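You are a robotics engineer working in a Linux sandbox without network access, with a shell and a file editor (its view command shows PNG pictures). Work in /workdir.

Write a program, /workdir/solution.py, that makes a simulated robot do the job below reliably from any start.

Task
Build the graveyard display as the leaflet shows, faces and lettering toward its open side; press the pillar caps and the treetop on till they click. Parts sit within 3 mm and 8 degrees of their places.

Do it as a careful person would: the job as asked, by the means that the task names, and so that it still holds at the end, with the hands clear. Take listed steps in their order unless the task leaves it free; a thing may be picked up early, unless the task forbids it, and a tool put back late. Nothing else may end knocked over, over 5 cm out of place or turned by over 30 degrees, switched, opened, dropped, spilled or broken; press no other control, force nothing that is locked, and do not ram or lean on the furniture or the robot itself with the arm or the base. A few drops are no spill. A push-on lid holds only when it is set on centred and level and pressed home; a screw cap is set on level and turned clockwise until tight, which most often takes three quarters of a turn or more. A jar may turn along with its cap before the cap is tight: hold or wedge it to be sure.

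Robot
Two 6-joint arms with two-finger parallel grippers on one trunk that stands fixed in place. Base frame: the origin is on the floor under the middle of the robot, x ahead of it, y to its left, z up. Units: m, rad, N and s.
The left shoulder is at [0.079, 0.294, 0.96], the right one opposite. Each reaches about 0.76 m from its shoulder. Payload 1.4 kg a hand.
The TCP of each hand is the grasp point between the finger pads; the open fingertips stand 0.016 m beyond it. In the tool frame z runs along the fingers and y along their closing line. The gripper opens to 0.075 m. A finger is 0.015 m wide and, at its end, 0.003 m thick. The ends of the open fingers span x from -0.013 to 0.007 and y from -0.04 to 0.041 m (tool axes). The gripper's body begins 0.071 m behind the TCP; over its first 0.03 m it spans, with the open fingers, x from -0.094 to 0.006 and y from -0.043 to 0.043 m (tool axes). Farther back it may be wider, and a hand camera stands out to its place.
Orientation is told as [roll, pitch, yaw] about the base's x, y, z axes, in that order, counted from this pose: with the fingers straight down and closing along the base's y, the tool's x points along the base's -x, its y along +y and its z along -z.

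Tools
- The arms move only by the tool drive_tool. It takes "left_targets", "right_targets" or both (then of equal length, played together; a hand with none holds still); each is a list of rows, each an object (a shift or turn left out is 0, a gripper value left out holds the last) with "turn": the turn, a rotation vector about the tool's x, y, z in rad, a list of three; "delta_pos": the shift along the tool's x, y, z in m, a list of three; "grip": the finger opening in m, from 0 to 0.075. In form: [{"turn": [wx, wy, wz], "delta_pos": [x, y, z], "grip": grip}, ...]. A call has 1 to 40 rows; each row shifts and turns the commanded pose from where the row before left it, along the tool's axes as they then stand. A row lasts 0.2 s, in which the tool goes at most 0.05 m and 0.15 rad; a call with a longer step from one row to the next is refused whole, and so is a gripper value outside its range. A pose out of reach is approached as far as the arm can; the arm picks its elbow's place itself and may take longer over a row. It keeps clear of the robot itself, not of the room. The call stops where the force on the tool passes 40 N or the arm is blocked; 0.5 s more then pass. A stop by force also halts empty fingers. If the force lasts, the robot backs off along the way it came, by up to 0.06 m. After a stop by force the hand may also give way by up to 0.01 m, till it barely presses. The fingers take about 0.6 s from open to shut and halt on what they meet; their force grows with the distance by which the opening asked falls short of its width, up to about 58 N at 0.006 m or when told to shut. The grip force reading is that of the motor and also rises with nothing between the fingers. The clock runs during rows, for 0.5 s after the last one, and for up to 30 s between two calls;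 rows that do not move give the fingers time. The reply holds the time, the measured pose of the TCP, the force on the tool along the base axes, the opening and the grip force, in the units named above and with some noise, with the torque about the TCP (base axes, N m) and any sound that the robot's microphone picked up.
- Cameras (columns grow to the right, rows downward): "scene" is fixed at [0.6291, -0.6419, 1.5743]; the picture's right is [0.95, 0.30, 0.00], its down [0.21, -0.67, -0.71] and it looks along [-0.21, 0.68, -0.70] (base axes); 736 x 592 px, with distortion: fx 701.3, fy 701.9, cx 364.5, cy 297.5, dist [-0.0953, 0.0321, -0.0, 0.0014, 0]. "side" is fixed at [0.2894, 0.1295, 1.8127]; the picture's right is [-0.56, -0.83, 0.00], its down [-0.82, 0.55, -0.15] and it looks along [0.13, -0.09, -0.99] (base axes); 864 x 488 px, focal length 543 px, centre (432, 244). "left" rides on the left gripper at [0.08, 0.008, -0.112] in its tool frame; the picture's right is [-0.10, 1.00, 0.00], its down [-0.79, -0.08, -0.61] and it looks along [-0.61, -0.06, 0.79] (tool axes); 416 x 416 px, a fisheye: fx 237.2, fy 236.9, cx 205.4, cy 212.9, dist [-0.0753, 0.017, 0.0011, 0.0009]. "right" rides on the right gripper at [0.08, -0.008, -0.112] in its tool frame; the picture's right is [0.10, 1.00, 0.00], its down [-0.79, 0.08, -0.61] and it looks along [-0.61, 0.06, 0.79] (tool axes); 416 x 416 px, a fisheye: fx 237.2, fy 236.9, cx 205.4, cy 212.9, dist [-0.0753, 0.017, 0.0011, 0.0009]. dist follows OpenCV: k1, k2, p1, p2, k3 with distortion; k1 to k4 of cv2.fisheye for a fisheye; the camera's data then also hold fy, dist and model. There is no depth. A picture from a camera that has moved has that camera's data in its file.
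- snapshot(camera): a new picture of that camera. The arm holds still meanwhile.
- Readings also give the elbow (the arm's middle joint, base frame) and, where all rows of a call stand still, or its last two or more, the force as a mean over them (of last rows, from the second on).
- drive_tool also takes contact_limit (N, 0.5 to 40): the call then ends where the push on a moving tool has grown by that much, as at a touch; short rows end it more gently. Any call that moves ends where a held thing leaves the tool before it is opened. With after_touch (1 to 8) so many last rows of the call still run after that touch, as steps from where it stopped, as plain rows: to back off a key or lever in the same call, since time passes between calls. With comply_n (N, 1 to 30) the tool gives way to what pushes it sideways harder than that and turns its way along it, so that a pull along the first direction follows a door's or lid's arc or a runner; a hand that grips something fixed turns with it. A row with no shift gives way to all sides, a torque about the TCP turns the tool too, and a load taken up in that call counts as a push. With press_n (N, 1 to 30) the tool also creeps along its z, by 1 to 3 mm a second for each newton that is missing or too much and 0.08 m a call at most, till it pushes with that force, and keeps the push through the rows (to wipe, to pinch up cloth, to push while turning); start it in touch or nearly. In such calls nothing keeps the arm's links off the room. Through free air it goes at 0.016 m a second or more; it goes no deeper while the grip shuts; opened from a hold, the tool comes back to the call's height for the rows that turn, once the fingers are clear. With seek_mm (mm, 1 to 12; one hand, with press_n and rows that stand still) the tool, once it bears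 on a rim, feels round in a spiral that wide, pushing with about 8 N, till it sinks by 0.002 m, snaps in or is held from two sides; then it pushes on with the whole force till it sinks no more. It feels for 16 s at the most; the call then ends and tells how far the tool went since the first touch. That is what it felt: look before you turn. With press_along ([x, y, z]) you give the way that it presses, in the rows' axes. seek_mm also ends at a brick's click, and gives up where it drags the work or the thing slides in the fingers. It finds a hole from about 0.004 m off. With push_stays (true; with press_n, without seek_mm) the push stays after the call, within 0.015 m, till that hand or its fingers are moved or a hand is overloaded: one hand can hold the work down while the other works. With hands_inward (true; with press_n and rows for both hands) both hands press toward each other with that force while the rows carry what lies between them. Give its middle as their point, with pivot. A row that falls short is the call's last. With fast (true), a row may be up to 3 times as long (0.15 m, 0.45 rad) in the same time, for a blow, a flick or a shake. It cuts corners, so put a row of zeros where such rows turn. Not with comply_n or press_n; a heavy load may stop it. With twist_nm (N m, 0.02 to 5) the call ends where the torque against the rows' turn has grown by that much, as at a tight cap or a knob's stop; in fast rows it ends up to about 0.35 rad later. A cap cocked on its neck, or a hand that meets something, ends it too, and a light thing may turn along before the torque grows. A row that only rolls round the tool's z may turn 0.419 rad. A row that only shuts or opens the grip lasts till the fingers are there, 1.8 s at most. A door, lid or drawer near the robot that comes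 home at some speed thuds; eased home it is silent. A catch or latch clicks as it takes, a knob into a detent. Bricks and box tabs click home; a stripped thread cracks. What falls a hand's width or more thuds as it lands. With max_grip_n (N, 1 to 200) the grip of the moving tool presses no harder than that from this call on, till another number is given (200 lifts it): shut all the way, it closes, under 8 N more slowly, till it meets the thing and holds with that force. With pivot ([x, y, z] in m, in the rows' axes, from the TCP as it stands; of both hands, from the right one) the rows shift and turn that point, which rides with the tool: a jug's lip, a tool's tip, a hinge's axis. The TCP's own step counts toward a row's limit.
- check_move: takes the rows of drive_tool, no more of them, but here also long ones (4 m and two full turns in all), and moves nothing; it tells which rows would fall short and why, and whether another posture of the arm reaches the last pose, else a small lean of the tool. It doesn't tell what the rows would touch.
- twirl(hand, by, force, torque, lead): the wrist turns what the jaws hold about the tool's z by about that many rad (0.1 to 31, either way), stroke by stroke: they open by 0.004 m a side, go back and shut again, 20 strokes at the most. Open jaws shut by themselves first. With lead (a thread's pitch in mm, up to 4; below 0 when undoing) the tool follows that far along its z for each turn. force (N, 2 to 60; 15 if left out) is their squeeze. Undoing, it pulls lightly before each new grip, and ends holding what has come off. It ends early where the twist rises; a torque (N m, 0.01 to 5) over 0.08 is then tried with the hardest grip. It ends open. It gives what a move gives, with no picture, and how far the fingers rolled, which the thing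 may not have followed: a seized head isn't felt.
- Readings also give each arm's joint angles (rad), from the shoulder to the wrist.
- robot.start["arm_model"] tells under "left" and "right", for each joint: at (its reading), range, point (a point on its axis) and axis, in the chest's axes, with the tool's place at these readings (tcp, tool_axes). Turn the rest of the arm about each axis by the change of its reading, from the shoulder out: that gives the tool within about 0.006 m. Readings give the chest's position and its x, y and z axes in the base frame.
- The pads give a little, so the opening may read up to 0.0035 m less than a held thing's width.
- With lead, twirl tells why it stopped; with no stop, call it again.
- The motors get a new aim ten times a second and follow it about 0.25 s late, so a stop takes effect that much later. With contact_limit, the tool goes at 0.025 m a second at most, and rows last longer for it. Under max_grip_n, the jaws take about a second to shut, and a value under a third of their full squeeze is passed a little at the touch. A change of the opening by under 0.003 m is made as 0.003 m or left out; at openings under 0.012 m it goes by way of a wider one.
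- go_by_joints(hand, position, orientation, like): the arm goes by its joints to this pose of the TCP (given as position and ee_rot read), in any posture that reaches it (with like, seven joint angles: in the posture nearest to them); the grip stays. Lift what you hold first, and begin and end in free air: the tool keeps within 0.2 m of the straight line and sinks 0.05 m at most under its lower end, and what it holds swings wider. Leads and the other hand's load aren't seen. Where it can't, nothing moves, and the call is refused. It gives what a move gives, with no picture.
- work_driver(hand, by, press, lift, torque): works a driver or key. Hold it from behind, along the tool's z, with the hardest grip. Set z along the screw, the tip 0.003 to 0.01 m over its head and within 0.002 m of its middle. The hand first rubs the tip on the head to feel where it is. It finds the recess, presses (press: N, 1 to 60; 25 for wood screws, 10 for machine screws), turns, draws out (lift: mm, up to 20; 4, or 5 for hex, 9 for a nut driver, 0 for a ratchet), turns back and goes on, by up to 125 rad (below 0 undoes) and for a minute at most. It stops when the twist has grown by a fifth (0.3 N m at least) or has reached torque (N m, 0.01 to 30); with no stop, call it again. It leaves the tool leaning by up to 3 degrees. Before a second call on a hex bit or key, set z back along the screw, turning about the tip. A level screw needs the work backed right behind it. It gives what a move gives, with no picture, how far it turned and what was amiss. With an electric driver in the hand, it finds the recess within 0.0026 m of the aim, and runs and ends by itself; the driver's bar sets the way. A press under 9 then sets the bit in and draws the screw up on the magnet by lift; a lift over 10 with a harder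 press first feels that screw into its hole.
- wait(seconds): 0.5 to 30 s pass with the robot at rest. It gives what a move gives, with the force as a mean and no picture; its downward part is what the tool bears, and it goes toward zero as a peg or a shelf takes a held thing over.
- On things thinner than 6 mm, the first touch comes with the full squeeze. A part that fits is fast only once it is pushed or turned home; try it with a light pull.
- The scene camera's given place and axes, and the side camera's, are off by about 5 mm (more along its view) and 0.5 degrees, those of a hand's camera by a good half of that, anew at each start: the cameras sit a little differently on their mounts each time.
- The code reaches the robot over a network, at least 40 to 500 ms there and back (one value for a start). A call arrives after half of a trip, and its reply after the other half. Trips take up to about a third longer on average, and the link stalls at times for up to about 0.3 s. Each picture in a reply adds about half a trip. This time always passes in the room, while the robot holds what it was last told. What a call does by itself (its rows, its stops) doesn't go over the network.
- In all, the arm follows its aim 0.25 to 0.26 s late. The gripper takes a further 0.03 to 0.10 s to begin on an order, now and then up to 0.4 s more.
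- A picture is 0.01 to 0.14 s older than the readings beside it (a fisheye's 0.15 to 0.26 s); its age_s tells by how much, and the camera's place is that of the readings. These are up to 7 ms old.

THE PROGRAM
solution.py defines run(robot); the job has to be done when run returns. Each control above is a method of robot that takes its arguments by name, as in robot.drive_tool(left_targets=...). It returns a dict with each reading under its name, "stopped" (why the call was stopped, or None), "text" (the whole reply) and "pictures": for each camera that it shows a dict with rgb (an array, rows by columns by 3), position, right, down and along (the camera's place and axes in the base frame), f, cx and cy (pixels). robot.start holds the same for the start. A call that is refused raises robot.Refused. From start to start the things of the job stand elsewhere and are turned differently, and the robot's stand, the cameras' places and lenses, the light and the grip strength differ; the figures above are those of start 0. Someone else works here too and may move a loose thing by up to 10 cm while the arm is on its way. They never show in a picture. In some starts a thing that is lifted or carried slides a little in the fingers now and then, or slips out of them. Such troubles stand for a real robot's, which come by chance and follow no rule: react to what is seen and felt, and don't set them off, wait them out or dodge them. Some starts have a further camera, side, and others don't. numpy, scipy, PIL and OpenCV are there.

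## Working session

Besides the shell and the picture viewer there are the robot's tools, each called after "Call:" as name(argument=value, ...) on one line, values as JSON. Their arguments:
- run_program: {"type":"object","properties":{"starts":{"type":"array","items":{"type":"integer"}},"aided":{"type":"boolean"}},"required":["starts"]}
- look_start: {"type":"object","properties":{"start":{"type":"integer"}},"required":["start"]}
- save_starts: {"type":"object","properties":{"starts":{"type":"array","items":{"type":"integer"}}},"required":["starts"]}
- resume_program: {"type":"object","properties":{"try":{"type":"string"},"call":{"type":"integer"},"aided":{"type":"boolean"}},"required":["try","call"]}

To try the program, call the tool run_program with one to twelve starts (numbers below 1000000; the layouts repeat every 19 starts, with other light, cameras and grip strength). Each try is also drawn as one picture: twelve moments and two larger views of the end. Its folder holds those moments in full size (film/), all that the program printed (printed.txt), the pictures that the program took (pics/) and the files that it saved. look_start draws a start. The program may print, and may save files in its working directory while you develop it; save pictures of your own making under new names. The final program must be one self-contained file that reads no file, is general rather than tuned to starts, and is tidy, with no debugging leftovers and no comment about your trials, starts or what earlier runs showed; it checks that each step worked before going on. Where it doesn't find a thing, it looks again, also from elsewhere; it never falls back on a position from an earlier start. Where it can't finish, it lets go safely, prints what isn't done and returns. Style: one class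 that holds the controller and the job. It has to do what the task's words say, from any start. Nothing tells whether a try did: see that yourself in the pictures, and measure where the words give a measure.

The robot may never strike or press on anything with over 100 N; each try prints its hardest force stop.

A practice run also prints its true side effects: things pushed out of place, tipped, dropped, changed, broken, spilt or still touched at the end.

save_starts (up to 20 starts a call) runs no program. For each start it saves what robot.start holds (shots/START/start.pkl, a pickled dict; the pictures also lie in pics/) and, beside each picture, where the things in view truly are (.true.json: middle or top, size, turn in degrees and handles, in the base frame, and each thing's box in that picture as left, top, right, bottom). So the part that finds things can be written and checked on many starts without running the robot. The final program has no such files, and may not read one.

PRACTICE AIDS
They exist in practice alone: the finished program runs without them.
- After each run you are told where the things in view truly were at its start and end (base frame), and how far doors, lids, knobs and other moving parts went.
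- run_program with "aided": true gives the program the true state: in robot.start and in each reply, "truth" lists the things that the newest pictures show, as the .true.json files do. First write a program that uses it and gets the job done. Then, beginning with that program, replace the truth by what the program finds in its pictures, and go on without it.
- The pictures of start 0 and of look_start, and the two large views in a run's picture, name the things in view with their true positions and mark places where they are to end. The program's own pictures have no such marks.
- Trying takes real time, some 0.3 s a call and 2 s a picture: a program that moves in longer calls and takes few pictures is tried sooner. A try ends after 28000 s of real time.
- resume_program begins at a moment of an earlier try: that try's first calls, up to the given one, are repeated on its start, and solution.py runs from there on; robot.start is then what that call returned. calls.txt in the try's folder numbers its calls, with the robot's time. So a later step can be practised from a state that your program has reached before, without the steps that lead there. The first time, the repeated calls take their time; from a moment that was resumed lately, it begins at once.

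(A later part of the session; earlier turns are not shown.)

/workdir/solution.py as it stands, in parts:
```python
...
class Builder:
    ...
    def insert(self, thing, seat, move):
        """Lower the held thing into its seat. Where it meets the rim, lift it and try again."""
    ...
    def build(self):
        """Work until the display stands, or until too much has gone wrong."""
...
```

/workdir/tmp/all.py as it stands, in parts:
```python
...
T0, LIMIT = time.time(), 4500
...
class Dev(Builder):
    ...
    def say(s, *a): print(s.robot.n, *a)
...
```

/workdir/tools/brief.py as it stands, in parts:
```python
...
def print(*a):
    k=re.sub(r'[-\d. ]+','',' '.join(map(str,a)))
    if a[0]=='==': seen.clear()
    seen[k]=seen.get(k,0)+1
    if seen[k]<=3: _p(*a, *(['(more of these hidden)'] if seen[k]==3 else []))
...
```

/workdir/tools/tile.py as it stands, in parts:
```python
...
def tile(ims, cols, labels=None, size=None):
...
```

View /workdir/tmp/a.png

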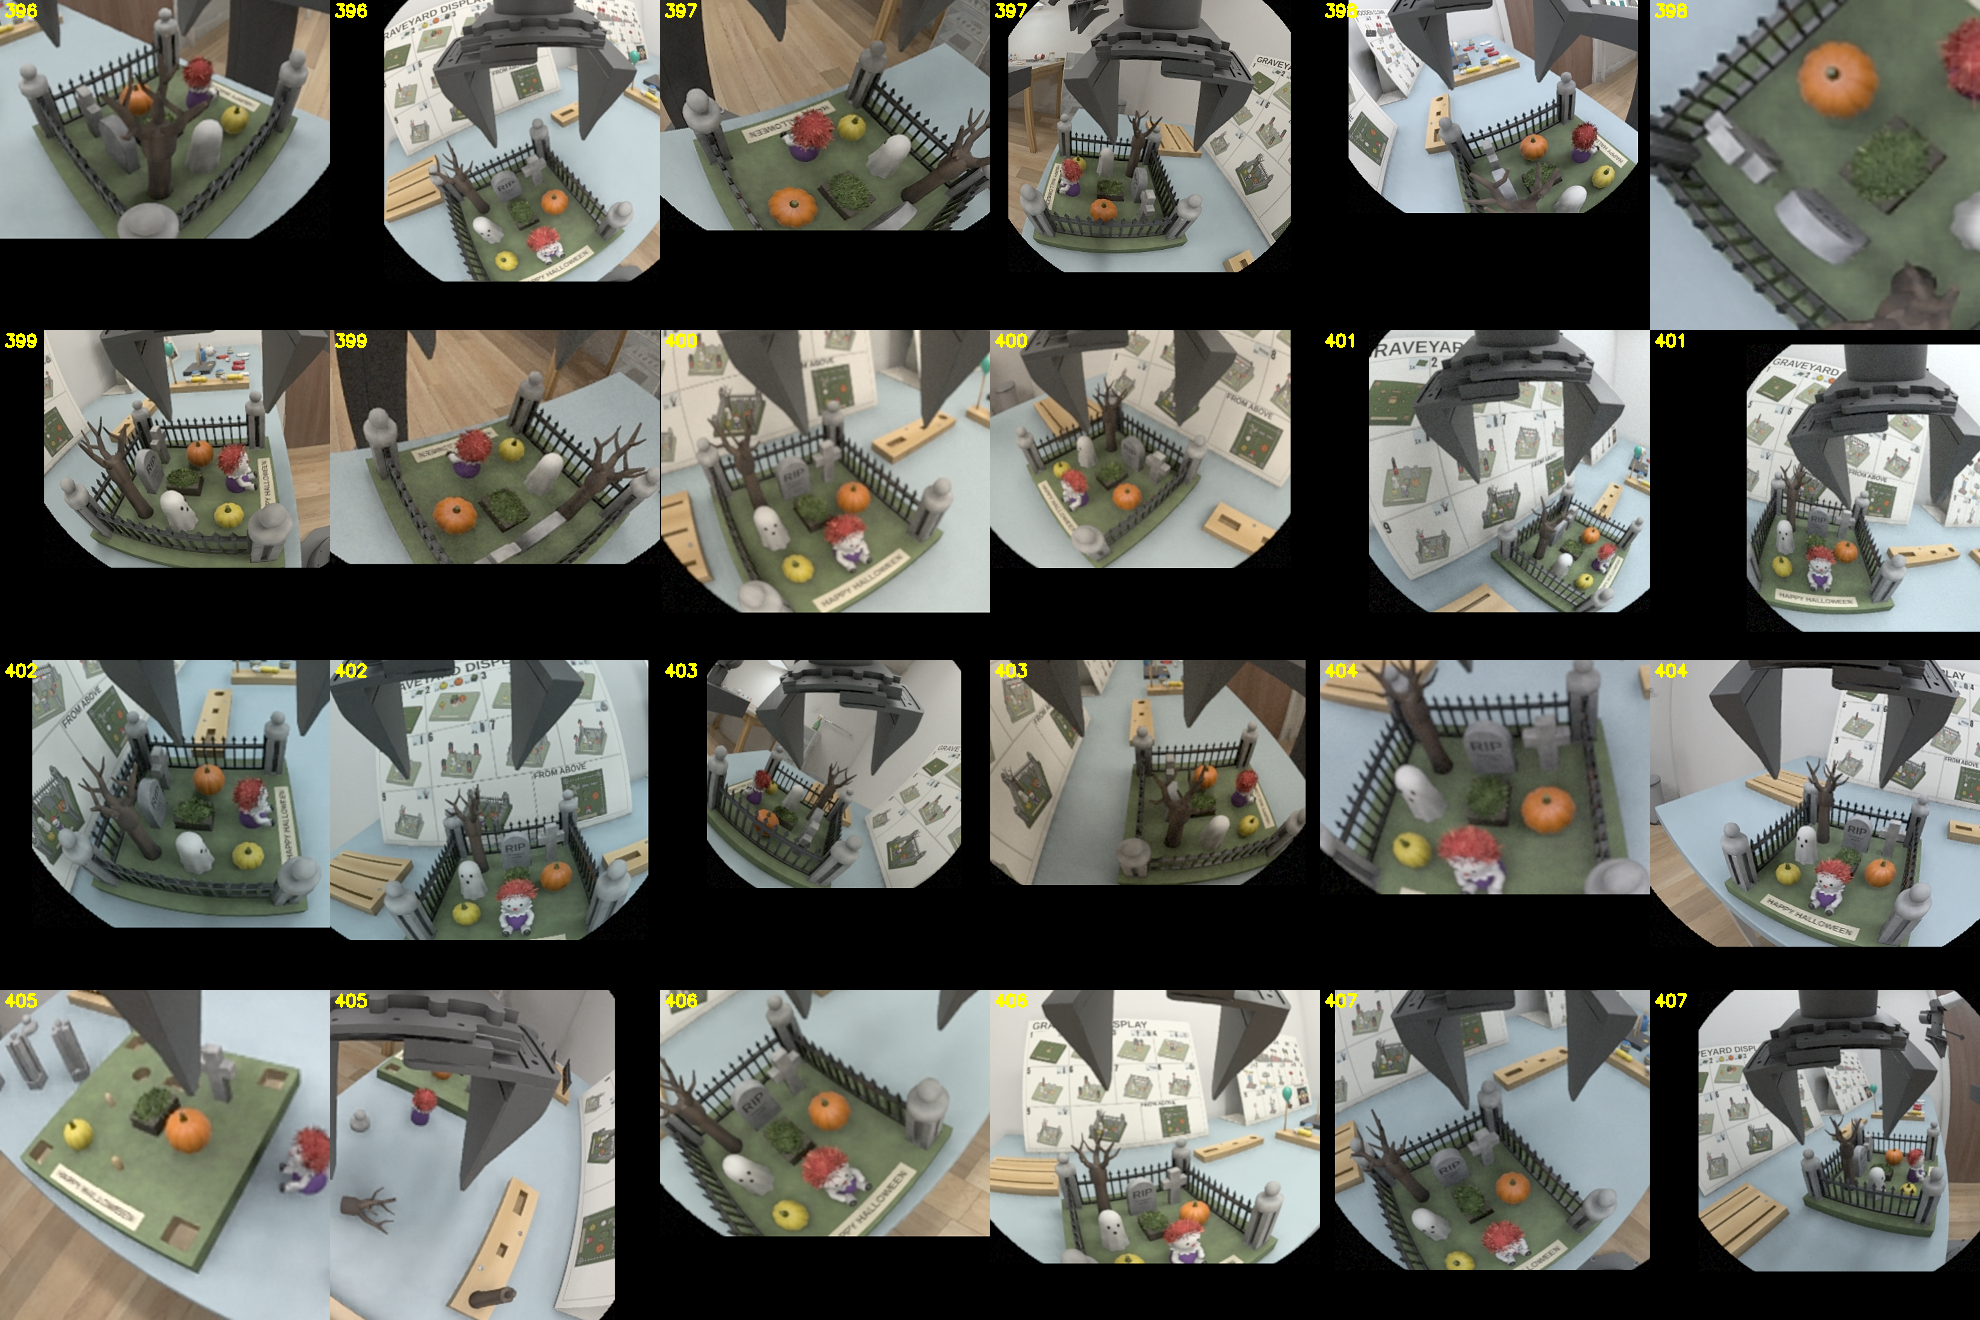

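View /workdir/runs/097_start405/film.png

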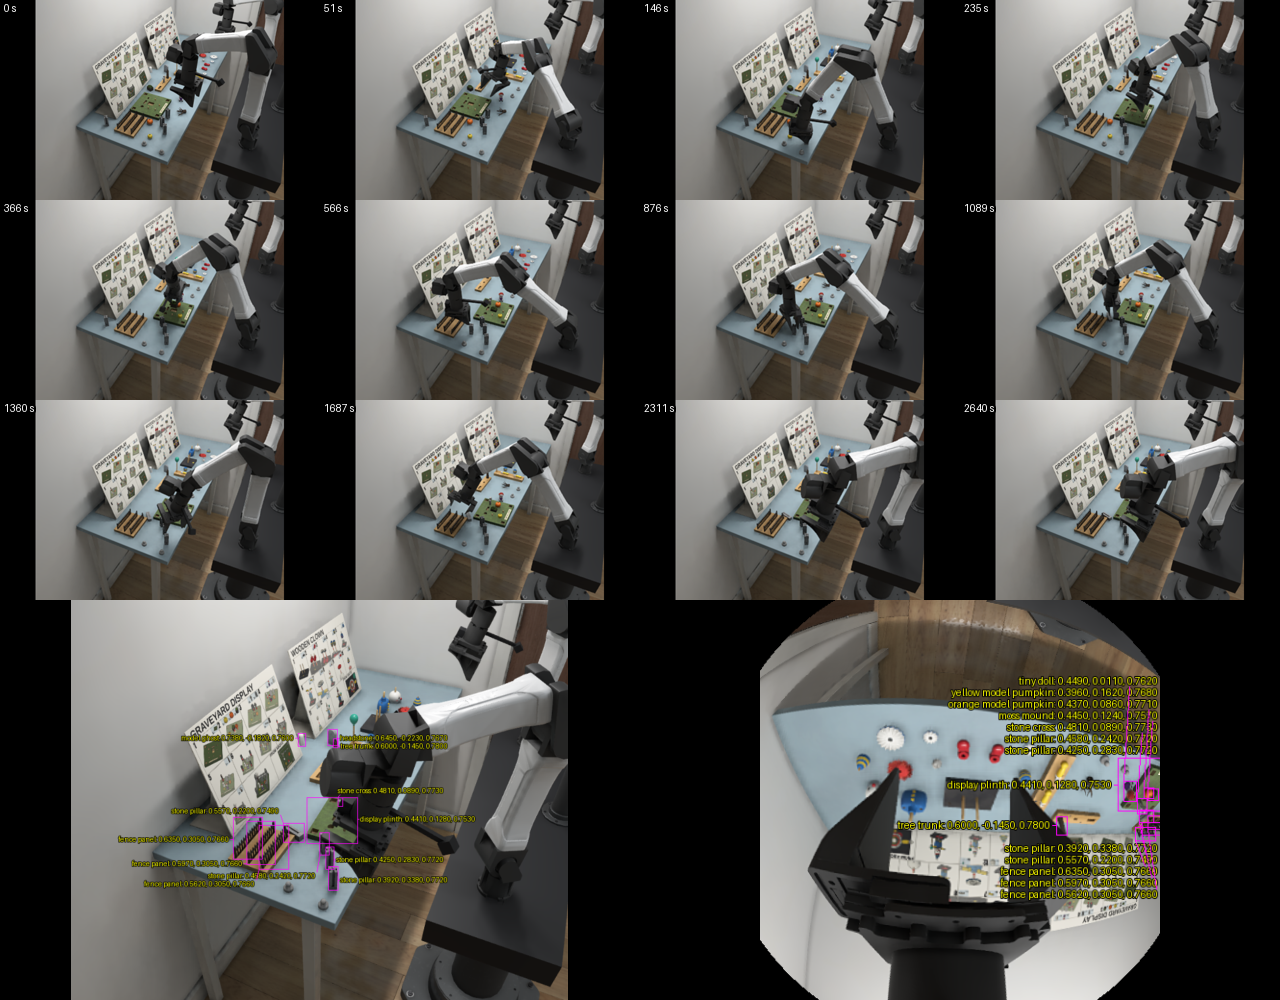

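```bash
cd /workdir && cat src/f_find.py
```

```text
    # ------------------------------------------------------------ finding things

    def survey(self):
        """Find the bench and everything on it, and learn the arms' flaws on the way."""
        for arm in self.arms:
            self.park(arm)
        views, need = [], None
        for arm in self.arms:
            views.append(self.overview(arm))
            self.find_leaflet(views)
            cells = self.ground(0.02)
            need = np.ones(len(cells))[:, None] * np.ones(len(SIDES)) if need is None else need
            views += islice(self.views_of(cells, need, [arm]), 7)
            self.find_leaflet(views)
            self.park(arm)
        for latest in (views, views[len(views) // 2:]):
            for thing, share in self.discover(latest, False):
                if thing.parent is None and share < 0.6:
                    self.lose(thing)
        if any(thing.lost for thing in self.parts):
            self.discover(views, True)
        self.find_leaflet(views)
        self.surveyed = True

    def overview(self, arm):
        """A view from high up in which the plinth and the bench are recognised."""
        for number, (bearing, tilt) in enumerate(((-40, 25), (-25, 35), (-55, 25), (-35, 10))):
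            place = arm_root(arm.side)[:3, 3] + rot_z(arm.side * bearing * DEG) @ (0.32, 0, 0.02)
            self.travel(arm, pose(place, hand_turn(arm.side * (bearing + 15) * DEG, tilt * DEG)), WIDE, 3)
            view = self.snapshot(arm)
            if number == 0:
                self.study_hand(view)
            if self.watch_plinth(view) and (not self.rack.lost or self.find_bench(view)):
                return self.observe(view, False)
        raise RuntimeError("the plinth and the bench are not in sight")

    def overlooks_plinth(self, view):
        """Whether a view should show enough of the plinth to track it."""
        expect(view, self.scene(view, self.parts + [self.plinth]))
        return self.in_sight(view, self.plinth) > 1500 and view.pose[2, 3] > TABLE + LOW_VIEW

    def watch_plinth(self, view):
        """Track the plinth in a view or, if that is from high enough, look for it anew. Tells whether the view shows it."""
        if not self.plinth.lost:
            if not self.overlooks_plinth(view):
                return False
            self.loosen(self.plinth, (0.1, 0.1, 0, 0, 0, 0.05))
            if self.track(view, self.plinth, (5, 5, 0, 0, 0, 3)):
                return True
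        if view.pose[2, 3] < TABLE + HIGH_VIEW:
            return False
        dots, heading, self.plinth.lost = self.plinth.kind.dots, yaw_of(self.where(self.plinth)), True
        expect(view, self.scene(view, self.parts))
        grid = np.array([pose((x, y, TABLE)) for x in np.arange(0.24, 0.84, 0.03) for y in np.arange(-0.45, 0.5, 0.03)])
        starts = best_of([view], dots, grid, 1) @ FACE_SPINS[:18:6]
        place = best_of([view], dots, climb([view], dots, starts, sliding(25, 15), self.chance, 30), 1)
        starts = place @ FACE_SPINS[::18]
        if self.surveyed and self.plinth.searches < 3:
            starts = starts[[abs(wrap(yaw_of(start) - heading, 2 * np.pi)) <= np.pi / 4 for start in starts]]
        place = best_of([view], dots, climb([view], dots, starts, tumbling(4, 2), self.chance, 40), 1)[0]
        gain, covered, _ = support([view], dots, place[None])[:, 0]
        if gain < 0.35 * covered or covered < 2500:
            return False
        self.reset(self.plinth, None, pose((*place[:2, 3], TABLE), rot_z(yaw_of(place))), (25, 25, 0, 0, 0, 4))
        self.plinth.lost = not self.track(view, self.plinth, (5, 5, 0, 0, 0, 3))
        self.plinth.searches *= self.plinth.lost
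        return not self.plinth.lost

    def find_bench(self, view):
        """Find the table with its rack and stand, on which the plinth lies."""
        expect(view, self.scene(view))
        view.explained[:] = 0.5
        middle = self.where(self.plinth)[:3, 3]
        grid = np.array([pose(middle, rot_z(yaw * DEG)) @ pose((-x, -y, 0)) for yaw in range(-170, 0, 10)
                         for x in np.arange(0, 0.45, 0.03) for y in np.arange(-0.16, 0.06, 0.03)])
        places = climb([view], LANDMARKS, best_of([view], LANDMARKS, grid, 6), sliding(15, 4), self.chance, 24)
        place = best_of([view], LANDMARKS, places, 1)
        gain, covered, _ = support([view], LANDMARKS, place)[:, 0]
        self.note("bench", place[0, :3, 3] * 1e3, yaw_of(place[0]) / DEG, gain, covered)
        if gain < 0.1 * covered:
            return False
        self.reset(self.rack, None, place[0], (5, 5, 0, 0, 0, 1.5))
        self.reset(self.stand, None, place[0] @ STAND_ON_BENCH, (6, 6, 0, 0, 0, 2))
        return True

    def find_leaflet(self, views):
        self.recall(views, [self.leaflet])
        starts = self.where(self.rack) @ np.array([pose((x, 0.095, 0)) for x in (0.14, 0.22)])
        places = climb(views, LEAFLET_FOOT, starts, sliding(20, 2), self.chance, 20, 10)
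        self.reset(self.leaflet, None, best_of(views, LEAFLET_FOOT, places, 1)[0], (3, 3, 0, 0, 0, 1))

    def recall(self, views, without=()):
        """Bring earlier views up to date with what is known now."""
        for view in views:
            view.pose = self.where(self.rack) @ view.from_rack
            expect(view, self.scene(view, without))

    def observe(self, view, with_plinth=True):
        """Learn from a view what it tells of the known things."""
        if with_plinth:
            self.watch_plinth(view)
        for holder in (self.rack, self.stand):
            if not self.surveyed:
                self.adopt([view], self.seat_guesses([slot for slot in SLOTS if getattr(self, slot.base) is holder]))
            expect(view, self.scene(view, self.parts + [holder]))
            if self.in_sight(view, holder) > 1000:
                self.track(view, holder, (0, 0, 0, 0, 0, 0))
        self.notice_gaps(view)
        view.from_rack = self.relate(self.rack, view.arm.camera)[0]
        return view

    def ground(self, spacing):
        """A grid of points just above the table, the plinth, the rack and the stand."""
        grid = np.stack(np.meshgrid(np.arange(-0.122, 0.56, spacing), np.arange(-0.245, 0.245, spacing), [0], indexing="ij"), -1)
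        return self.grounded(apply(self.where(self.rack), grid.reshape(-1, 3))) + Z * GROUND_RISE

    def grounded(self, points):
        """The points of the table, the plinth, the rack or the stand that lie under these."""
        points = points * [1, 1, 0] + Z * TABLE
        for holder in (self.plinth, self.rack, self.stand):
            body, local = holder.shape.solids[0].corners, apply(inverse(self.where(holder)), points)
            points[np.all(np.abs(local[:, :2]) < body.max(0)[:2], 1) & (not holder.lost), 2] = TABLE + body[:, 2].max()
        return points

    def views_of(self, points, need, arms, near=0.22):
        """Yield views, each from where a camera sees most of the points from the sides that are still needed."""
        while True:
            options = [self.vantage(arm, points, need, near) for arm in arms]
            best = max(options, key=lambda option: option.worth * (5 if option.arm.held else 1 if option.arm.parked else 1.3))
            if best.worth <= 0:
                return
            arm = best.arm
            need *= (1 - 0.85 * best.sights) * (1 - 0.4 * best.sights.max(1, keepdims=True))
            self.park(self.other(arm))
            self.travel(arm, best.tool, None if arm.held else WIDE, 3)
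            yield self.observe(self.snapshot(arm))

    def vantage(self, arm, points, need, near):
        """The best of many random poses for an arm's camera."""
        count, chance = 1500, self.chance
        aims = points[chance.choice(len(points), count, p=need.sum(1) / need.sum())]
        bearings = np.arctan2(*(aims - arm.root.place[:3, 3]).T[1::-1]) + chance.normal(0, 0.9, count)
        angles = np.c_[bearings, -chance.uniform(-0.3, 0.9, count), chance.normal(0, 0.25, count)]
        tools = np.tile(np.eye(4), (count, 1, 1))
        tools[:, :3, :3] = Rotation.from_euler("ZYX", angles).as_matrix() @ DOWNWARD
        rays = np.c_[chance.uniform(-0.5, 0.5, count), chance.uniform(-0.6, -0.1, count), np.ones(count)]
        rays *= (near * chance.uniform(0.7, 1.4, count) / np.linalg.norm(rays, axis=1))[:, None]
        tools[:, :3, 3] = aims - np.einsum("nij,nj->ni", tools[:, :3, :3], apply(arm.camera.place, rays))
        postures, strain = self.strain(arm, tools)
        lowest = TABLE + (0.095 if any(thing.lost for thing in self.things) else 0.04) + 0.05 * bool(arm.held)
        kept = np.flatnonzero((strain < 1.2) & (tools[:, 2, 3] > lowest) & (self.exposure(arm, postures) == 0))[:150]
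        if len(kept):
            kept = kept[self.room_for(arm, postures[kept], WIDE, self.obstacles([arm.held]), False, horizon=0.03) > 0.022]
        if not len(kept):
            return Record(arm=arm, worth=0)
        blank, heights = self.blank_view(arm, np.eye(4), WIDE), self.heights([arm.held])
        blank.nearness = np.where(blank.usable, draw(arm.lens, [blank.hand], (0, 0, arm.lens.width, arm.lens.height), False)[0][0], 1e3).ravel()
        best = Record(arm=arm, worth=0)
        for tool in tools[kept]:
            camera = tool @ arm.camera.place
            _, distances, clear = glimpse(blank, apply(inverse(camera), points).T)
            ways = (camera[:3, 3] - points) / distances[:, None]
            marks = points[:, None] + ways[:, None] * np.minimum(SIGHT_STEPS, distances[:, None])[..., None]
            clear &= np.all(heights[height_cells(marks)] < marks[..., 2], 1)
            sights = np.maximum(ways @ SIDES.T, 0) ** 3 * (clear * np.minimum(near / distances, 1) ** 2)[:, None]
            if np.sum(sights * need) > best.worth:
                best = Record(arm=arm, worth=np.sum(sights * need), tool=tool, sights=sights)
        return best

    def heights(self, without):
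        """A map of how high the known things stand."""
        heights = np.zeros((HEIGHT_CELLS, HEIGHT_CELLS))
        for thing in self.things:
            if not thing.lost and thing not in without:
                points = apply(self.where(thing), thing.kind.points)
                np.maximum.at(heights, height_cells(points), points[:, 2])
        return heights

    def odd_sites(self, views, thorough):
        """Points of the ground over which the views show something that is not known: the middles of such spots, or all."""
        ground, totals = self.ground(0.003), 0
        points = np.vstack([ground, ground + Z * 0.025]) if thorough else ground
        for view in views:
            panels = [Record(shape=thing.kind.bulk, place=inverse(view.pose) @ self.where(thing))
                      for thing in self.parts if thing.kind.name == "fence" and not thing.lost]
            barred = maximum_filter(draw(view.lens, panels, (0, 0, view.lens.width, view.lens.height), False)[1][0], 5).ravel()
            pixels, distances, clear = glimpse(view, apply(inverse(view.pose), points).T)
            vague = (barred[pixels] > 0) | (view.explained[pixels] == 0.75)
            weights = clear / np.maximum(distances, 0.2) ** 3
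            totals = totals + weights * np.where(vague, [[0], [0.15]], [1 - view.explained[pixels], np.ones(len(points))])
        odd = (totals[0] > (0.6 if thorough else 0.8) * (totals[1] + 3)).reshape(1 + thorough, GROUND_COLUMNS, -1).any(0)
        odd = blurred(odd.astype(np.float32), 2.0)
        if not thorough:
            return thinned(ground[((odd == maximum_filter(odd, 5)) & (odd > 0.45)).ravel()], 0.008) - Z * GROUND_RISE
        ground, odd = ground.reshape(*odd.shape, 3)[::2, ::2].reshape(-1, 3), maximum_filter(odd, 5)[::2, ::2].ravel()
        return ground[[k for k in np.argsort(-odd)[:250] if odd[k] > 0.4]] - Z * GROUND_RISE

    def missing(self, kind):
        return [thing for thing in self.parts if thing.kind is kind and thing.lost]

    def seat_guesses(self, seats):
        """Guesses that lost parts stand in those of the seats that are free."""
        guesses = []
        for seat in seats:
            base, kind = getattr(self, seat.base), seat.kind
            if self.missing(kind) and not base.lost and not self.occupant(seat) and all(name in self.seated for name in seat.on):
                spins = FACE_SPINS[::3] if kind.name in ("doll", "treetop") else FACE_SPINS[:1]
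                guesses += [Record(kind=kind, place=self.seat_pose(seat) @ spin, weight=1.15, base=base,
                                   spreads=(0.4, 0.4, 1, 1.5, 1.5, 8 if len(spins) > 1 else 1)) for spin in spins]
        return guesses

    def occupant(self, seat):
        """The part that stands in or just over a seat, if any."""
        middle = apply(self.where(getattr(self, seat.base)), seat.place[:3, 3])
        for thing in self.parts:
            place = self.where(thing)
            if (thing.kind is seat.kind and not thing.lost and thing.parent not in self.arms
                    and norm((place[:3, 3] - middle) * [1, 1, 0.4]) < 0.008 and lean_of(place) < 30 * DEG):
                return thing
        return None

    def site_guesses(self, views, kind, sites, ups):
        """Guesses that a part of this kind rests at one of the sites with one of these sides up (None for any)."""
        guesses, wanted = [], 4 + 3 * len(self.missing(kind))
        holders = self.obstacles([thing for thing in self.parts if thing not in self.seated.values()])
        paper = [make_obstacle(self.leaflet.shape, self.where(self.leaflet), 0.012 if kind.name == "ghost" else -0.005)]
        for up in ups:
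            upright = up is kind.rests[0]
            if up is None:
                turns = Rotation.random(150, random_state=self.chance).as_matrix()
            else:
                turns = [rot_z(yaw * DEG) @ turn(least_turn(up, Z)) for yaw in np.arange(0, 360 / (kind.turns if upright else 1), 22.5)]
            places = np.array([pose(site) for site in sites])[:, None] @ np.array([resting(kind.shape, r, 0, 0, 0) for r in turns])
            gains, covered, _ = support(views, kind.dots, places.reshape(-1, 4, 4)).reshape(3, len(sites), -1)
            scores = np.maximum(gains, 0) ** 2 / (covered + 1)
            chosen = [k for k in np.argsort(-scores.max(1))[:wanted] if scores[k].max() > 0]
            if chosen:
                size = max(4, 0.2 * kind.shape.radius / MM)
                starts = places[chosen, scores[chosen].argmax(1)]
                ends = (climb(views, kind.dots, starts, tumbling(size, 14), self.chance, 40, 14) if up is None
                        else climb(views, kind.dots, starts, sliding(size, 12), self.chance))
                spreads = (3, 3, 3, 10, 10, 10) if up is None else (2, 2, 0.1, 0.1, 0.1, 6) if upright else (2, 2, 1, 6, 6, 6)
                ends = ends[(clearance(carried(ends, kind.shape.middle[None]), np.zeros(1), holders) > -2 * MM)
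                            & (clearance(carried(ends, kind.points), np.zeros(len(kind.points)), paper) > 0)]
                guesses += [Record(kind=kind, place=place, weight=0.7 if up is None else 1 if up is kind.usual else 0.8, base=None,
                                   spreads=spreads) for place in ends]
        return guesses

    def discover(self, views, thorough, any_way=False):
        """Give the lost parts the poses that account best for what the known scene leaves unexplained.

        A quick search thinks only of parts that rest as they usually do."""
        self.recall(views)
        if not self.surveyed:
            self.adopt(views, self.seat_guesses(SLOTS))
        sites, guesses = self.odd_sites(views, thorough), self.seat_guesses(SEATS + SLOTS * self.surveyed)
        for kind in KINDS.values():
            if self.missing(kind) and len(sites):
                guesses += self.site_guesses(views, kind, sites, kind.rests + [None] * any_way if thorough else [kind.usual])
        found = self.adopt(views, guesses)
        if found and thorough and any(thing.lost for thing in self.parts):
            found += self.discover(views, thorough, any_way)
        return found

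    def adopt(self, views, guesses):
        """Accept the guesses that hold up, the best first. Gives the parts found, and how plainly each shows."""
        accepted = []
        for guess in guesses:
            guess.rated, guess.score = -1, np.inf
        while guesses:
            guess = guesses.pop(int(np.argmax([guess.score for guess in guesses])))
            kind, middle = guess.kind, apply(guess.place, guess.kind.shape.middle)
            if not self.missing(kind) or sum(other is kind and norm(middle - point) < 0.008 for other, point in self.mirages) > 1:
                continue
            if guess.rated < len(accepted):
                tables = [support([view], kind.dots, JITTERS @ guess.place) for view in views]
                guess.totals = sum(table[:, table[0].argmax()] for table in tables)
                guess.rated, guess.score = len(accepted), guess.weight * guess.totals[0]
                gain, covered, alike = guess.totals
                stocked = guess.base in (self.rack, self.stand) and not self.surveyed
                needed = 150 - min(covered, 130) if stocked else kind.vivid * max(120, 0.2 * covered)
                guesses += [guess] * bool(gain > needed and alike > 0.45 * covered)
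                continue
            if guess.base is None:
                guess.place = best_turned(views, kind, guess.place, self.chance)
            thing = min(self.missing(kind), key=lambda thing: norm(self.where(thing)[:3, 3] - middle))
            self.reset(thing, guess.base, inverse(self.where(guess.base)) @ guess.place, guess.spreads)
            thing.faced, thing.sized = not kind.face, guess.base is not None or not self.surveyed and guess.weight == 1
            self.note("found", thing, guess.totals)
            accepted.append((thing, guess.totals[0] / guess.totals[1] / kind.vivid))
            for view in views:
                expect(view, [Record(shape=kind.shape, place=inverse(view.pose) @ guess.place)], False)
                self.read_face(view, thing)
        return accepted

    def search(self, thing):
        """Look for a lost thing: first near where it was, then, and after failures with it, all over the bench."""
        thing.searches += 1
        cells, effort = self.ground(0.02), min(thing.searches + thing.failures // 3, 4)
        distances = np.linalg.norm(cells[:, :2] - self.where(thing)[:2, 3], axis=1)
        need = np.exp(-0.5 * (distances / (0.06 * effort ** 1.5)) ** 2)[:, None] * np.ones(len(SIDES)) + 1e-4
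        views = []
        for view in islice(self.views_of(cells, need, self.arms), 1 + 2 * effort):
            views.append(view)
            if not thing.lost:
                break
        if not self.plinth.lost:
            self.discover(views, True, thing.searches > 1)

    def attitudes(self, views, thing):
        """Guesses at how a part may lie on its spot: on each of its sides and turned every way, or as it was first seen."""
        kind, place = thing.kind, self.where(thing)
        middle = apply(place, kind.shape.middle)
        spot, guesses = self.grounded(middle[None])[0], []
        for up in kind.rests:
            upright = up is kind.rests[0]
            turns = [rot_z(yaw * DEG) @ turn(least_turn(up, Z)) for yaw in np.arange(0, 360 / (kind.turns if upright else 1), 24)]
            places = climb(views, kind.dots, np.array([resting(kind.shape, r, *spot) for r in turns]), sliding(3, 5), self.chance, 12, 5)
            guesses += [Record(place=place, cost=0, spreads=(2, 2, 1.5, 1, 1, 10) if upright else (2, 2, 1.5, 8, 8, 10)) for place in places]
        gains, covered, _ = support(views, kind.dots, np.array([guess.place for guess in guesses]))
        guesses = [guesses[k] for k in np.argsort(-gains) if gains[k] > gains.max() - 0.3 * covered.mean()]
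        spins = [turned_about(place, middle, place[:3, :3] @ axis * np.pi) for axis in (0 * X, X, Y, Z)]
        return guesses + [Record(place=place, cost=ODD_ATTITUDE, spreads=(2, 2, 2, 10, 10, 10)) for place in spins]

    def size_up(self, thing):
        """Find how a part lies: look at it from near by, and keep the guess whose drawing fits all these views best."""
        self.busy, kind, views = thing, thing.kind, []
        aim = apply(self.where(thing), kind.shape.middle) + Z * 0.012
        for view in islice(self.views_of(aim[None], np.ones((1, len(SIDES))), self.arms, 0.13 + kind.shape.radius), 3):
            views += [view] * (not thing.lost and not self.screened(view, thing))
        thing.sized = True
        if thing.lost or not views:
            return
        self.recall(views, [thing])
        guesses = self.attitudes(views, thing)
        for guess in guesses:
            guess.spread = about_middle(kind.shape, guess.place, guess.spreads)
        for view in views:
            turning, starts = both(view.pose[:3, :3]), [inverse(view.pose) @ guess.place for guess in guesses]
            priors = [(start, np.linalg.inv(turning.T @ guess.spread @ turning)) for start, guess in zip(starts, guesses)]
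            for guess, body in zip(guesses, self.contest(view, thing, priors, [1.5, 1, 1, 0.5, 0, 0])):
                step, firmness = difference(body.place, body.prior[0]), body.prior[1]
                guess.cost += body.misfit + step @ firmness @ step
                guess.place = view.pose @ body.place
                guess.spread = (turning @ np.linalg.inv(firmness + body.evidence.information) @ turning.T
                                + about_middle(kind.shape, guess.place, (1, 1, 1, 1, 1, 1)))
        best = min(guesses, key=lambda guess: guess.cost)
        self.note("sized", thing, guesses, views)
        upright, middle = lean_of(best.place) < 6 * DEG, apply(best.place, kind.shape.middle)
        if upright:
            best.place = resting(kind.shape, rot_z(yaw_of(best.place)), *self.grounded(middle[None])[0])
        self.reset(thing, None, best.place, (1.5, 1.5, 0.1, 0.1, 0.1, 5) if upright else (1.5, 1.5, 1, 4, 4, 4), middle)
        thing.faced, thing.signs = not kind.face, 0 * thing.signs
        for view in views:
            expect(view, self.scene(view))
            self.read_face(view, thing)

    def read_face(self, view, thing):
        """Gather what a view tells of where a thing's face is."""
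        thing.signs += np.max([face_evidence(view, thing.kind, shifted(self.where(thing), Z * rise) @ FACE_SPINS)
                               for rise in (-2 * MM, 0, 2 * MM)], 0)

    @staticmethod
    def face_spins(thing):
        """The numbers of the spins at which a thing's face may be, given its outline."""
        return np.arange(0, len(FACE_SPINS), 1 if thing.kind.name == "ghost" else len(FACE_SPINS) // 2)

    def faces_elsewhere(self, thing):
        """Whether the views speak plainly for a thing's face being well away from where its model has it."""
        options = self.face_spins(thing)
        near = np.abs(wrap(options, len(FACE_SPINS))) <= 2
        return thing.signs[options[~near]].max() > max(thing.signs[options[near]].max(), 0) + 0.3

    def inspect(self, thing):
        """Look at a thing from several sides, turning its model's face to where it most likely is, until that is plain."""
        middle, options = apply(self.where(thing), thing.shape.middle), self.face_spins(thing)
        need = 0.4 + np.maximum(-SIDES @ self.where(thing)[:3, 1], 0)[None]
        for view in islice(self.views_of((middle + Z * 0.02)[None], need, self.arms, 0.17), 4):
            if self.screened(view, thing):
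                continue
            before = self.where(thing)
            self.find_again(view, thing, (6, 6, 0.3, 0.5, 0.5, 10))
            if len(options) > 2:
                thing.signs = np.roll(thing.signs, -round(yaw_of(inverse(before) @ self.where(thing)) / (5 * DEG)))
            expect(view, self.scene(view))
            self.read_face(view, thing)
            best = options[blurred(np.tile(thing.signs, 3)[None], 1.0)[0, len(FACE_SPINS) + options].argmax()]
            thing.place, thing.signs = thing.place @ FACE_SPINS[best], np.roll(thing.signs, -best)
            rivals = thing.signs[options[np.abs(wrap(options, len(FACE_SPINS))) > 9]]
            self.note("signs", thing.kind.name, best * 5, thing.signs[0], rivals.max())
            if thing.signs[0] > rivals.max() + 0.35 and (len(options) == 2 or thing.signs[0] > 0.3):
                self.loosen(thing, (0.3, 0.3, 0, 0, 0, 6))
                thing.faced = self.track(view, thing, (2, 2, 0.3, 0.5, 0.5, 10))
                self.note("faced", thing.kind.name, yaw_of(self.where(thing)) / DEG)
                return

    def find_again(self, view, thing, slack):
        """Track a thing that the view must show, unless something is in the way."""
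        if thing.lost or not (self.screened(view, thing) or self.track(view, thing, slack)):
            self.mirages.append((thing.kind, apply(self.where(thing), thing.shape.middle)))
            self.lose(thing)
            raise RuntimeError(f"the {thing.kind.name} is not where it was")
```

```bash
cd /workdir && cat tools/dev.py; cat tmp/main.py; cat tools/mk.sh; cat tools/off.py; cat tools/res.sh
```

```text
# ======================= dev harness
import pickle, os, time, resource
np.set_printoptions(precision=2, suppress=True, linewidth=200)
T0, LIMIT = time.time(), 4500
D6 = np.array([1e3] * 3 + [1 / DEG] * 3)
def extra(r): return [l for l in r['text'].split('\n') if not (l.startswith(('left_', 'right_', 'chest', 't:', 'drive_tool t', 'wait t', 'go_by_joints t', 'stops so far')) or 'joints allow' in l)]
def show(im, s=4, g=0.7):
    im = (255 * (np.clip(im, 0, 255) / 255.) ** g).astype(np.uint8)[::-1, ::-1, ::-1]
    return cv2.resize(im, None, fx=s, fy=s, interpolation=cv2.INTER_CUBIC if s >= 1 else cv2.INTER_AREA)
def trio(v, c, s=3):
    b = c.box; return np.hstack([show(v.image[b[1]:b[3], b[0]:b[2]], s), show(c.painting, s), show(128 + 3 * c.error * v.usable[b[1]:b[3], b[0]:b[2], None], s, 1)])
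class Tap:
    def __init__(s, robot): s.r = robot; s.start = robot.start; s.Refused = robot.Refused; s.n = 0; s.truth = robot.start.get('truth'); s.t = 0; s.pic = None
    def __getattr__(s, name):
        f = getattr(s.r, name)
        def g(**k):
            r = f(**k); s.n += 1; s.t = r.get('t', s.t)
            if r.get('truth'): s.truth = r['truth']
            if name == 'snapshot': s.pic = r['pictures'][k['camera']]
            return r
        return g
NAMES = {'plinth': 'plinth', 'yellow': 'yellow pumpkin', 'orange': 'orange pumpkin', 'mound': 'mound', 'cross': 'cross', 'headstone': 'headstone', 'doll': 'doll', 'ghost': 'ghost', 'trunk': 'trunk', 'pillar': 'pillar', 'fence': 'fence'}
def truths(T):
    T = T['things'] if isinstance(T, dict) else T
    return [([v for k, v in NAMES.items() if k in t['name']][0], pose([*t['centre'][:2], t['centre'][2] - t['size'][2] / 2], rot_z(t['yaw'] * DEG))) for t in T]
MIDS = {'yellow pumpkin': (0, 0, .012), 'orange pumpkin': (0, 0, .0145), 'doll': (0, -.0025, .0225), 'ghost': (0, 0, .0195)}
def f1(a): return '[' + ' '.join('%.1f' % x for x in np.ravel(a)) + ']'
class Dev(Builder):
    pics = True
    def __init__(s, robot): Builder.__init__(s, Tap(robot))
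    def follow(s, arm, path, rest=0, free=True, **o):
        a0, c0 = arm.angles.copy(), arm.command.copy(); s.sent = []
        r = Builder.follow(s, arm, path, rest, free, **o)
        with open('moves.pkl', 'ab') as f: pickle.dump(dict(n=s.robot.n, side=arm.side, a0=a0, c0=c0, path=np.array(path), sent=np.array(s.sent), a1=arm.angles.copy(), c1=arm.command.copy(), rest=rest, free=free, lags=arm.lags.copy(), force=arm.force, held=bool(arm.held)), f)
        s.sent = []
        return r
    def send(s, arm, commands, grip=None, **o): s.sent = getattr(s, 'sent', []) + list(commands); return Builder.send(s, arm, commands, grip, **o)
    def put(s, k, T, sp): t = [t for t in s.all(k) if t.lost][0]; s.reset(t, None, T, sp); t.faced = True; return t
    def from_truth(s):
        for k, T in truths(s.robot.truth):
            T[2, 3] = TABLE + (.004 if k in ('fence', 'cross', 'trunk') else 0)
            if k == 'doll': T = T @ pose((0, .0025, 0))
            s.put(k, T, [2, 2, .1, .06, .06, 1] if k != 'plinth' else [1, 1, .01, .01, .01, .6])
        f = s.all('fence'); P = np.mean([t.place for t in f], 0); P = pose([*P[:2, 3], TABLE], f[0].place[:3, :3] @ rot_z(np.pi * (f[0].place[1, 0] > 0))); s.put('rack', P, [2, 2, .1, .06, .06, 1])
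        s.put('stand', P @ pose((.3885, .003, 0)), [2, 2, .1, .06, .06, 1]); s.put('leaflet', P @ pose((.19, .105, 0)), [1] * 6)
    def all(s, k): return [t for t in s.things if t.kind.name == k]
    def say(s, *a): print(s.robot.n, *a)
    def bearing(s, arm, p): d = np.asarray(p)[:2] - arm_root(arm.side)[:2, 3]; return np.arctan2(d[1], d[0])

    def note(s, what, *a):
        if what == 'track':
            v, t, f = a
            s.say(' ', t.kind.name, f'q{f.misfit:.2f} s{f.surprise:.1f} b{f.backing:.2f}' if f else 'none', s.err(t), *(['held', f1(t.place[:3, 3] * 1e3)] if t is v.arm.held else []))
            if f and s.pics: b = f.copy.box; cv2.imwrite(f'{s.robot.n:03d}_{t.kind.name.split()[0]}.png', trio(v, f.copy, min(3, 300 / max(b[2] - b[0], b[3] - b[1]))))
        elif what == 'reply':
            e = extra(a[0])
            if e or a[0]['stopped']: s.say('  !', a[0]['stopped'], e)
        elif what == 'lag':
            if a[1] > 25: s.say('  lag', f1(a[0] * 1e3), 's%.0f' % a[1])
        elif what == 'opinion': s.say('  opinion', a[0].kind.name, f'q{a[1].misfit:.2f} s{a[1].surprise:.1f} b{a[1].backing:.2f}', f1(a[2]))
        elif what == 'gap': s.say('GAP', a[0].kind.name, f1(s.where(a[0])[:3, 3] * 1e3), f'{a[1]:.0f}/{a[2]:.0f}')
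        elif what == 'landed': s.say('  landed', f1(a[0] * D6), f1(a[1].force))
        elif what == 'grip': s.say(f'  grip {a[0].gap*1e3:.1f} of {a[1].width*1e3:.1f}, {a[0].squeeze} N')
        elif what in ('try', 'down', 'hover'): s.say(' ', what, f1(a[0] * 1e3 - [0, 0, a[2].depth * 1e3 * (what != 'down')]), 'aside', f1(a[1][:2] * 1e3), 'F', a[3].force[2])
        elif what == 'placed':
            d = difference(s.relate(s.plinth, a[0])[0], a[1].place) * D6; d[5] = wrap(d[5], 360 / a[0].kind.turns); s.say('PLACED', a[1].name, f1(d), *a[2:])
        elif what == 'found': s.say('FOUND', a[0].kind.name, f1(s.where(a[0])[:3, 3] * 1e3), 'up', f1(s.where(a[0])[2, :3]), 'yaw %.0f' % (yaw_of(s.where(a[0])) / DEG), f1(a[1]), s.err(a[0]))
        elif what == 'sized':
            t, gs, vs = a; gs = sorted(gs, key=lambda g: g.cost); out = []
            for g in gs:
                if all(norm(g.place[:3, 2] - o.place[:3, 2]) > .5 or t.kind.turns == 1 and norm(g.place[:3, 0] - o.place[:3, 0]) > .9 for o in out): out.append(g)
            s.say('SIZED', t.kind.name, len(vs), 'views', len(gs), 'was %.0f' % (lean_of(s.where(t)) / DEG), ' | '.join('%.0f@%.0f c%.0f%s' % (lean_of(g.place) / DEG, np.arctan2(g.place[1, 2], g.place[0, 2]) / DEG, g.cost, '?' * (g.spreads[2] == 2)) for g in out[:4]))
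            T = s.robot.truth; T = T['things'] if isinstance(T, dict) else T or []; c = apply(gs[0].place, t.shape.middle)
            T = sorted([x for x in T if t.kind.name.split()[0] in x['name']], key=lambda x: norm(x['centre'] - c))
            if T: s.say('SIZEDTRUE', t.kind.name, 'tilt', T[0].get('tilt'), 'yaw', T[0]['yaw'], 'mine %.0f' % (yaw_of(gs[0].place) / DEG), f1((c - T[0]['centre']) * 1e3))
            ims = []
            for v in vs:
                b = Record(shape=t.shape, place=inverse(v.pose) @ gs[0].place); b.prior = (b.place, np.linalg.inv(np.diag((np.array([2, 2, 2, .1, .1, .1]) * UNITS) ** 2))); b.roughness = lambda p: model_spread(t, p)
                u = to_pixels(v.lens, apply(b.place, t.shape.middle)).astype(int); r = int(t.shape.radius * 237 / norm(b.place[:3, 3])) + 6
                box = (max(u[0] - r, 0), max(u[1] - r, 0), min(u[0] + r, 416), min(u[1] + r, 416)); c = match(v, [b] + s.backdrop(v, box, [t]), box, [1, 0, 0])
                ims.append(np.vstack([cv2.resize(show(x, 1), (130, 130), interpolation=cv2.INTER_CUBIC) for x in (v.image[box[1]:box[3], box[0]:box[2]], c.painting)]))
            cv2.imwrite(f'sized_{s.robot.n:04d}_{t.kind.name.split()[0]}.png', np.hstack(ims + [0 * ims[0]] * (3 - len(ims))))
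            pickle.dump([(v.arm.name, v.pose, v.image.astype(np.uint8), v.hand.place, v.usable, v.from_rack) for v in vs], open(f'sized_{s.robot.n:04d}.pkl', 'wb'))
        elif what == 'plan':
            t, name, m = a
            s.say(f'PLAN t{s.robot.t:.0f} cpu{time.process_time():.0f}', name + ('' if t.kind.name in name else ':' + t.kind.name), f1(s.where(t)[:2, 3] * 1e3), *([m.arm.name, f'cost {m.cost:.1f} DUMP {f1(m.tool[:3,3]*1e3)}' if not hasattr(m, 'grasp') else f'cost {m.cost:.1f} to {m.seat.name if m.seat else f1((m.tool@inverse(m.held))[:2,3]*1e3)} tilts {180-lean_of(s.where(t) @ m.grasp)/DEG:.0f} {180-lean_of(m.tool)/DEG:.0f} w{m.width*1e3:.0f} z{apply(m.held,m.spot)[2]*1e3:.0f} lean {m.leaning}'] if m else ['NONE']))
        elif what == 'keep':
            s.keep(a[0])
            if time.time() - T0 > LIMIT: raise KeyboardInterrupt
        elif what == 'trouble': s.say('TROUBLE', a[0] if type(a[0]) is RuntimeError else 'BUG ' + __import__('traceback').format_exc(-4))
        else: s.say(what.upper() if what in ('trouble', 'drag', 'faced', 'audit') else '  ' + what, *[f1(x) if isinstance(x, np.ndarray) else '%.2f' % x if isinstance(x, float) else x for x in a])
    def err(s, t):
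        T = s.robot.truth; T = T['things'] if isinstance(T, dict) else T or []
        C = [np.array(x['centre']) for x in T if t.kind.name.split()[0] in x['name']]; P = [np.array(x['centre']) for x in T if 'plinth' in x['name']]
        if P: s.true_plinth = P[0]
        if not C or not hasattr(s, 'true_plinth') or t is s.plinth: return ''
        c = apply(s.where(t), MIDS.get(t.kind.name, t.shape.middle)) - apply(s.where(s.plinth), [0, 0, .0135]) + s.true_plinth + [0, 0, .0005]
        return 'err' + f1((c - min(C, key=lambda x: norm(x - c))) * 1e3)
    def keep(s, tag):
        shared = {id(s.robot): ('robot', 0), **{id(k): ('kind', n) for n, k in KINDS.items()}, **{id(k.shape): ('shape', n) for n, k in KINDS.items()}, **{id(a.lens): ('lens', a.name) for a in s.arms}}
        with open(f'state_{s.robot.n:04d}.pkl', 'wb') as f:
            P = pickle.Pickler(f); P.persistent_id = lambda o: shared.get(id(o)); P.dump((s.robot.n, s.__dict__))
def restored(cls, robot, path):
    s = cls.__new__(cls); U = pickle.Unpickler(open(path, 'rb')); run = os.path.dirname(path); tap = Tap(robot); L = {}
    def load(k):
        if k[0] == 'lens':
            if k[1] not in L: L[k[1]] = make_lens(pickle.load(open(run + '/lenses.pkl', 'rb'))[k[1]])
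            return L[k[1]]
        return tap if k[0] == 'robot' else KINDS[k[1]] if k[0] == 'kind' else KINDS[k[1]].shape
    U.persistent_load = load; tap.n, d = U.load(); s.doubtful = False; s.balks = []; s.__dict__.update(d)
    for t in s.things: t.sized = getattr(t, 'sized', True); t.missed = getattr(t, 'missed', False)
    for a in s.arms: a.overstretched = False
    for a in s.arms:
        if not hasattr(a, 'aim'): a.lags, a.doubt, a.surprise = LAG_MEANS.copy(), np.diag(np.r_[np.zeros(6), LAG_SPREADS] ** 2), 0; s.rebase(a, a.command, 4)
    if robot.start.get('t'): __import__('shutil').copy(run + '/lenses.pkl', 'lenses.pkl')
    return s
def begin(robot):
    pickle.dump({c: robot.start['pictures'][c] for c in ('left', 'right')}, open('lenses.pkl', 'wb')); return Dev(robot)
def run(robot):
    import traceback
    s=begin(robot); s.pics=False
    try: s.build()
    except BaseException: print(traceback.format_exc(-3))
    s.say('END t',s.robot.t,'cpu %.0f'%time.process_time(),'real %.0f'%(time.time()-T0),'mem',resource.getrusage(0).ru_maxrss//1000)
    print('\n'*3000)
#!/bin/bash
cd /workdir; (echo "import os; os.environ['OPENBLAS_NUM_THREADS']='1'"; cat src/[a-y]_*.py tools/dev.py $1) > /workdir/solution.py; python -m pyflakes solution.py 2>/dev/null | grep -i undefined; python -c "import ast;ast.parse(open('/workdir/solution.py').read())"
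# offline: exec(open('tools/off.py').read()); s=load('034_start1')
import os,glob,sys
os.environ['OPENBLAS_NUM_THREADS']='1'
exec(compile(''.join(open(f).read() for f in sorted(glob.glob('/workdir/src/[a-y]_*.py'))+['/workdir/tools/dev.py']),'/workdir/tmp/all.py','exec'))
open('/workdir/tmp/all.py','w').write(''.join(open(f).read() for f in sorted(glob.glob('/workdir/src/[a-y]_*.py'))+['/workdir/tools/dev.py']))
class NoRobot:
    start={}
    class Refused(Exception): pass
def load(run,n=None):
    fs=sorted(glob.glob(f'/workdir/runs/{run}/state_*.pkl')); f=fs[-1] if n is None else [x for x in fs if int(x[-8:-4])<=n][-1]
    print(f); return restored(Dev,NoRobot(),f)
import json
class Replay:
    """Gives the recorded pictures of a run by call number."""
    start={}
    class Refused(Exception): pass
    def __init__(s,run):
        d='/workdir/runs/'+run; snaps=[int(l.split()[0]) for l in open(d+'/calls.txt') if 'snapshot' in l]
        fs=[f for f in sorted(glob.glob(d+'/pics/*.png'),key=lambda f:int(f.split('/')[-1].split('_')[0]) if f.split('/')[-1][0].isdigit() else 0) if '/000_' not in f and '_end' not in f]
        s.files=dict(zip(snaps[-len(fs):],fs)); s.at=0
    def snapshot(s,camera):
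        f=s.files[s.at]; p=json.load(open(f[:-4]+'.json')); p['rgb']=cv2.imread(f)[...,::-1]; s.last=p
        if 'centre' in p: p['cx'],p['cy']=p['centre']
        return {'pictures':{camera:p}}
def shot(s,R,arm,n):
    s.robot.r=R; R.at=n; s.robot.n=n-1; return s.snapshot(arm)
def shot2(s,R,n):
    R.at=n; name='left' if 'left' in R.files[n] else 'right'; arm=s.arms[name=='right']; p=R.snapshot(name)['pictures'][name]
    arm.position=(inverse(arm_root(arm.side)) @ given_pose(p) @ inverse(CAMERA_MOUNTS[arm.side]))[:3,3]; arm.gap=.075; arm.way=np.zeros(6); s.wander(arm,.3); return shot(s,R,arm,n)
def true_of(st,word):
    T=json.load(open(glob.glob(f'/workdir/shots/{st}/pics/*scene.true.json')[0])); T=T['things'] if isinstance(T,dict) else T
    return [t for t in T if word in t['name']]
#!/bin/bash
# res.sh RUN CALL [pics]
cd /workdir; (printf "STATE='/workdir/runs/$1/state_%04d.pkl'; PICS=${3:-False}\n" $2; cat tmp/r.py) > tmp/r2.py; ls runs/$1/state_$(printf %04d $2).pkl && tools/mk.sh tmp/r2.py
```

```bash
cd /workdir && cat > tmp/e60.py <<'E'
class Short(Dev):
    def note(s,what,*a):
        Dev.note(s,what,*a)
        if what=='keep' and s.robot.n>STOP: raise KeyboardInterrupt
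STOP=330
def run(robot):
    import traceback
    pickle.dump({c: robot.start['pictures'][c] for c in ('left', 'right')}, open('lenses.pkl', 'wb'))
    s=Short(robot); s.pics=False
    try: s.build()
    except BaseException: print(traceback.format_exc(-3))
    s.say('END t',s.robot.t,'cpu %.0f'%time.process_time(),'real %.0f'%(time.time()-T0))
    print('\n'*3000)
E
tools/mk.sh tmp/e60.py; python - <<'E'
import sys,glob,cv2,numpy as np
sys.path.insert(0,'/workdir/tools'); from tile import tile
fs=sorted(glob.glob('/workdir/runs/097_start405/pics/*.png'))
fs=[f for f in fs if '/000_' not in f and '_end' not in f][:16]
ims=[(255*(cv2.imread(f)[::-1,::-1]/255.)**.7).astype('uint8') for f in fs]
cv2.imwrite('/workdir/tmp/a.png',tile(ims,4,[f.split('/')[-1] for f in fs]))
E
```

```text
(no output)
```

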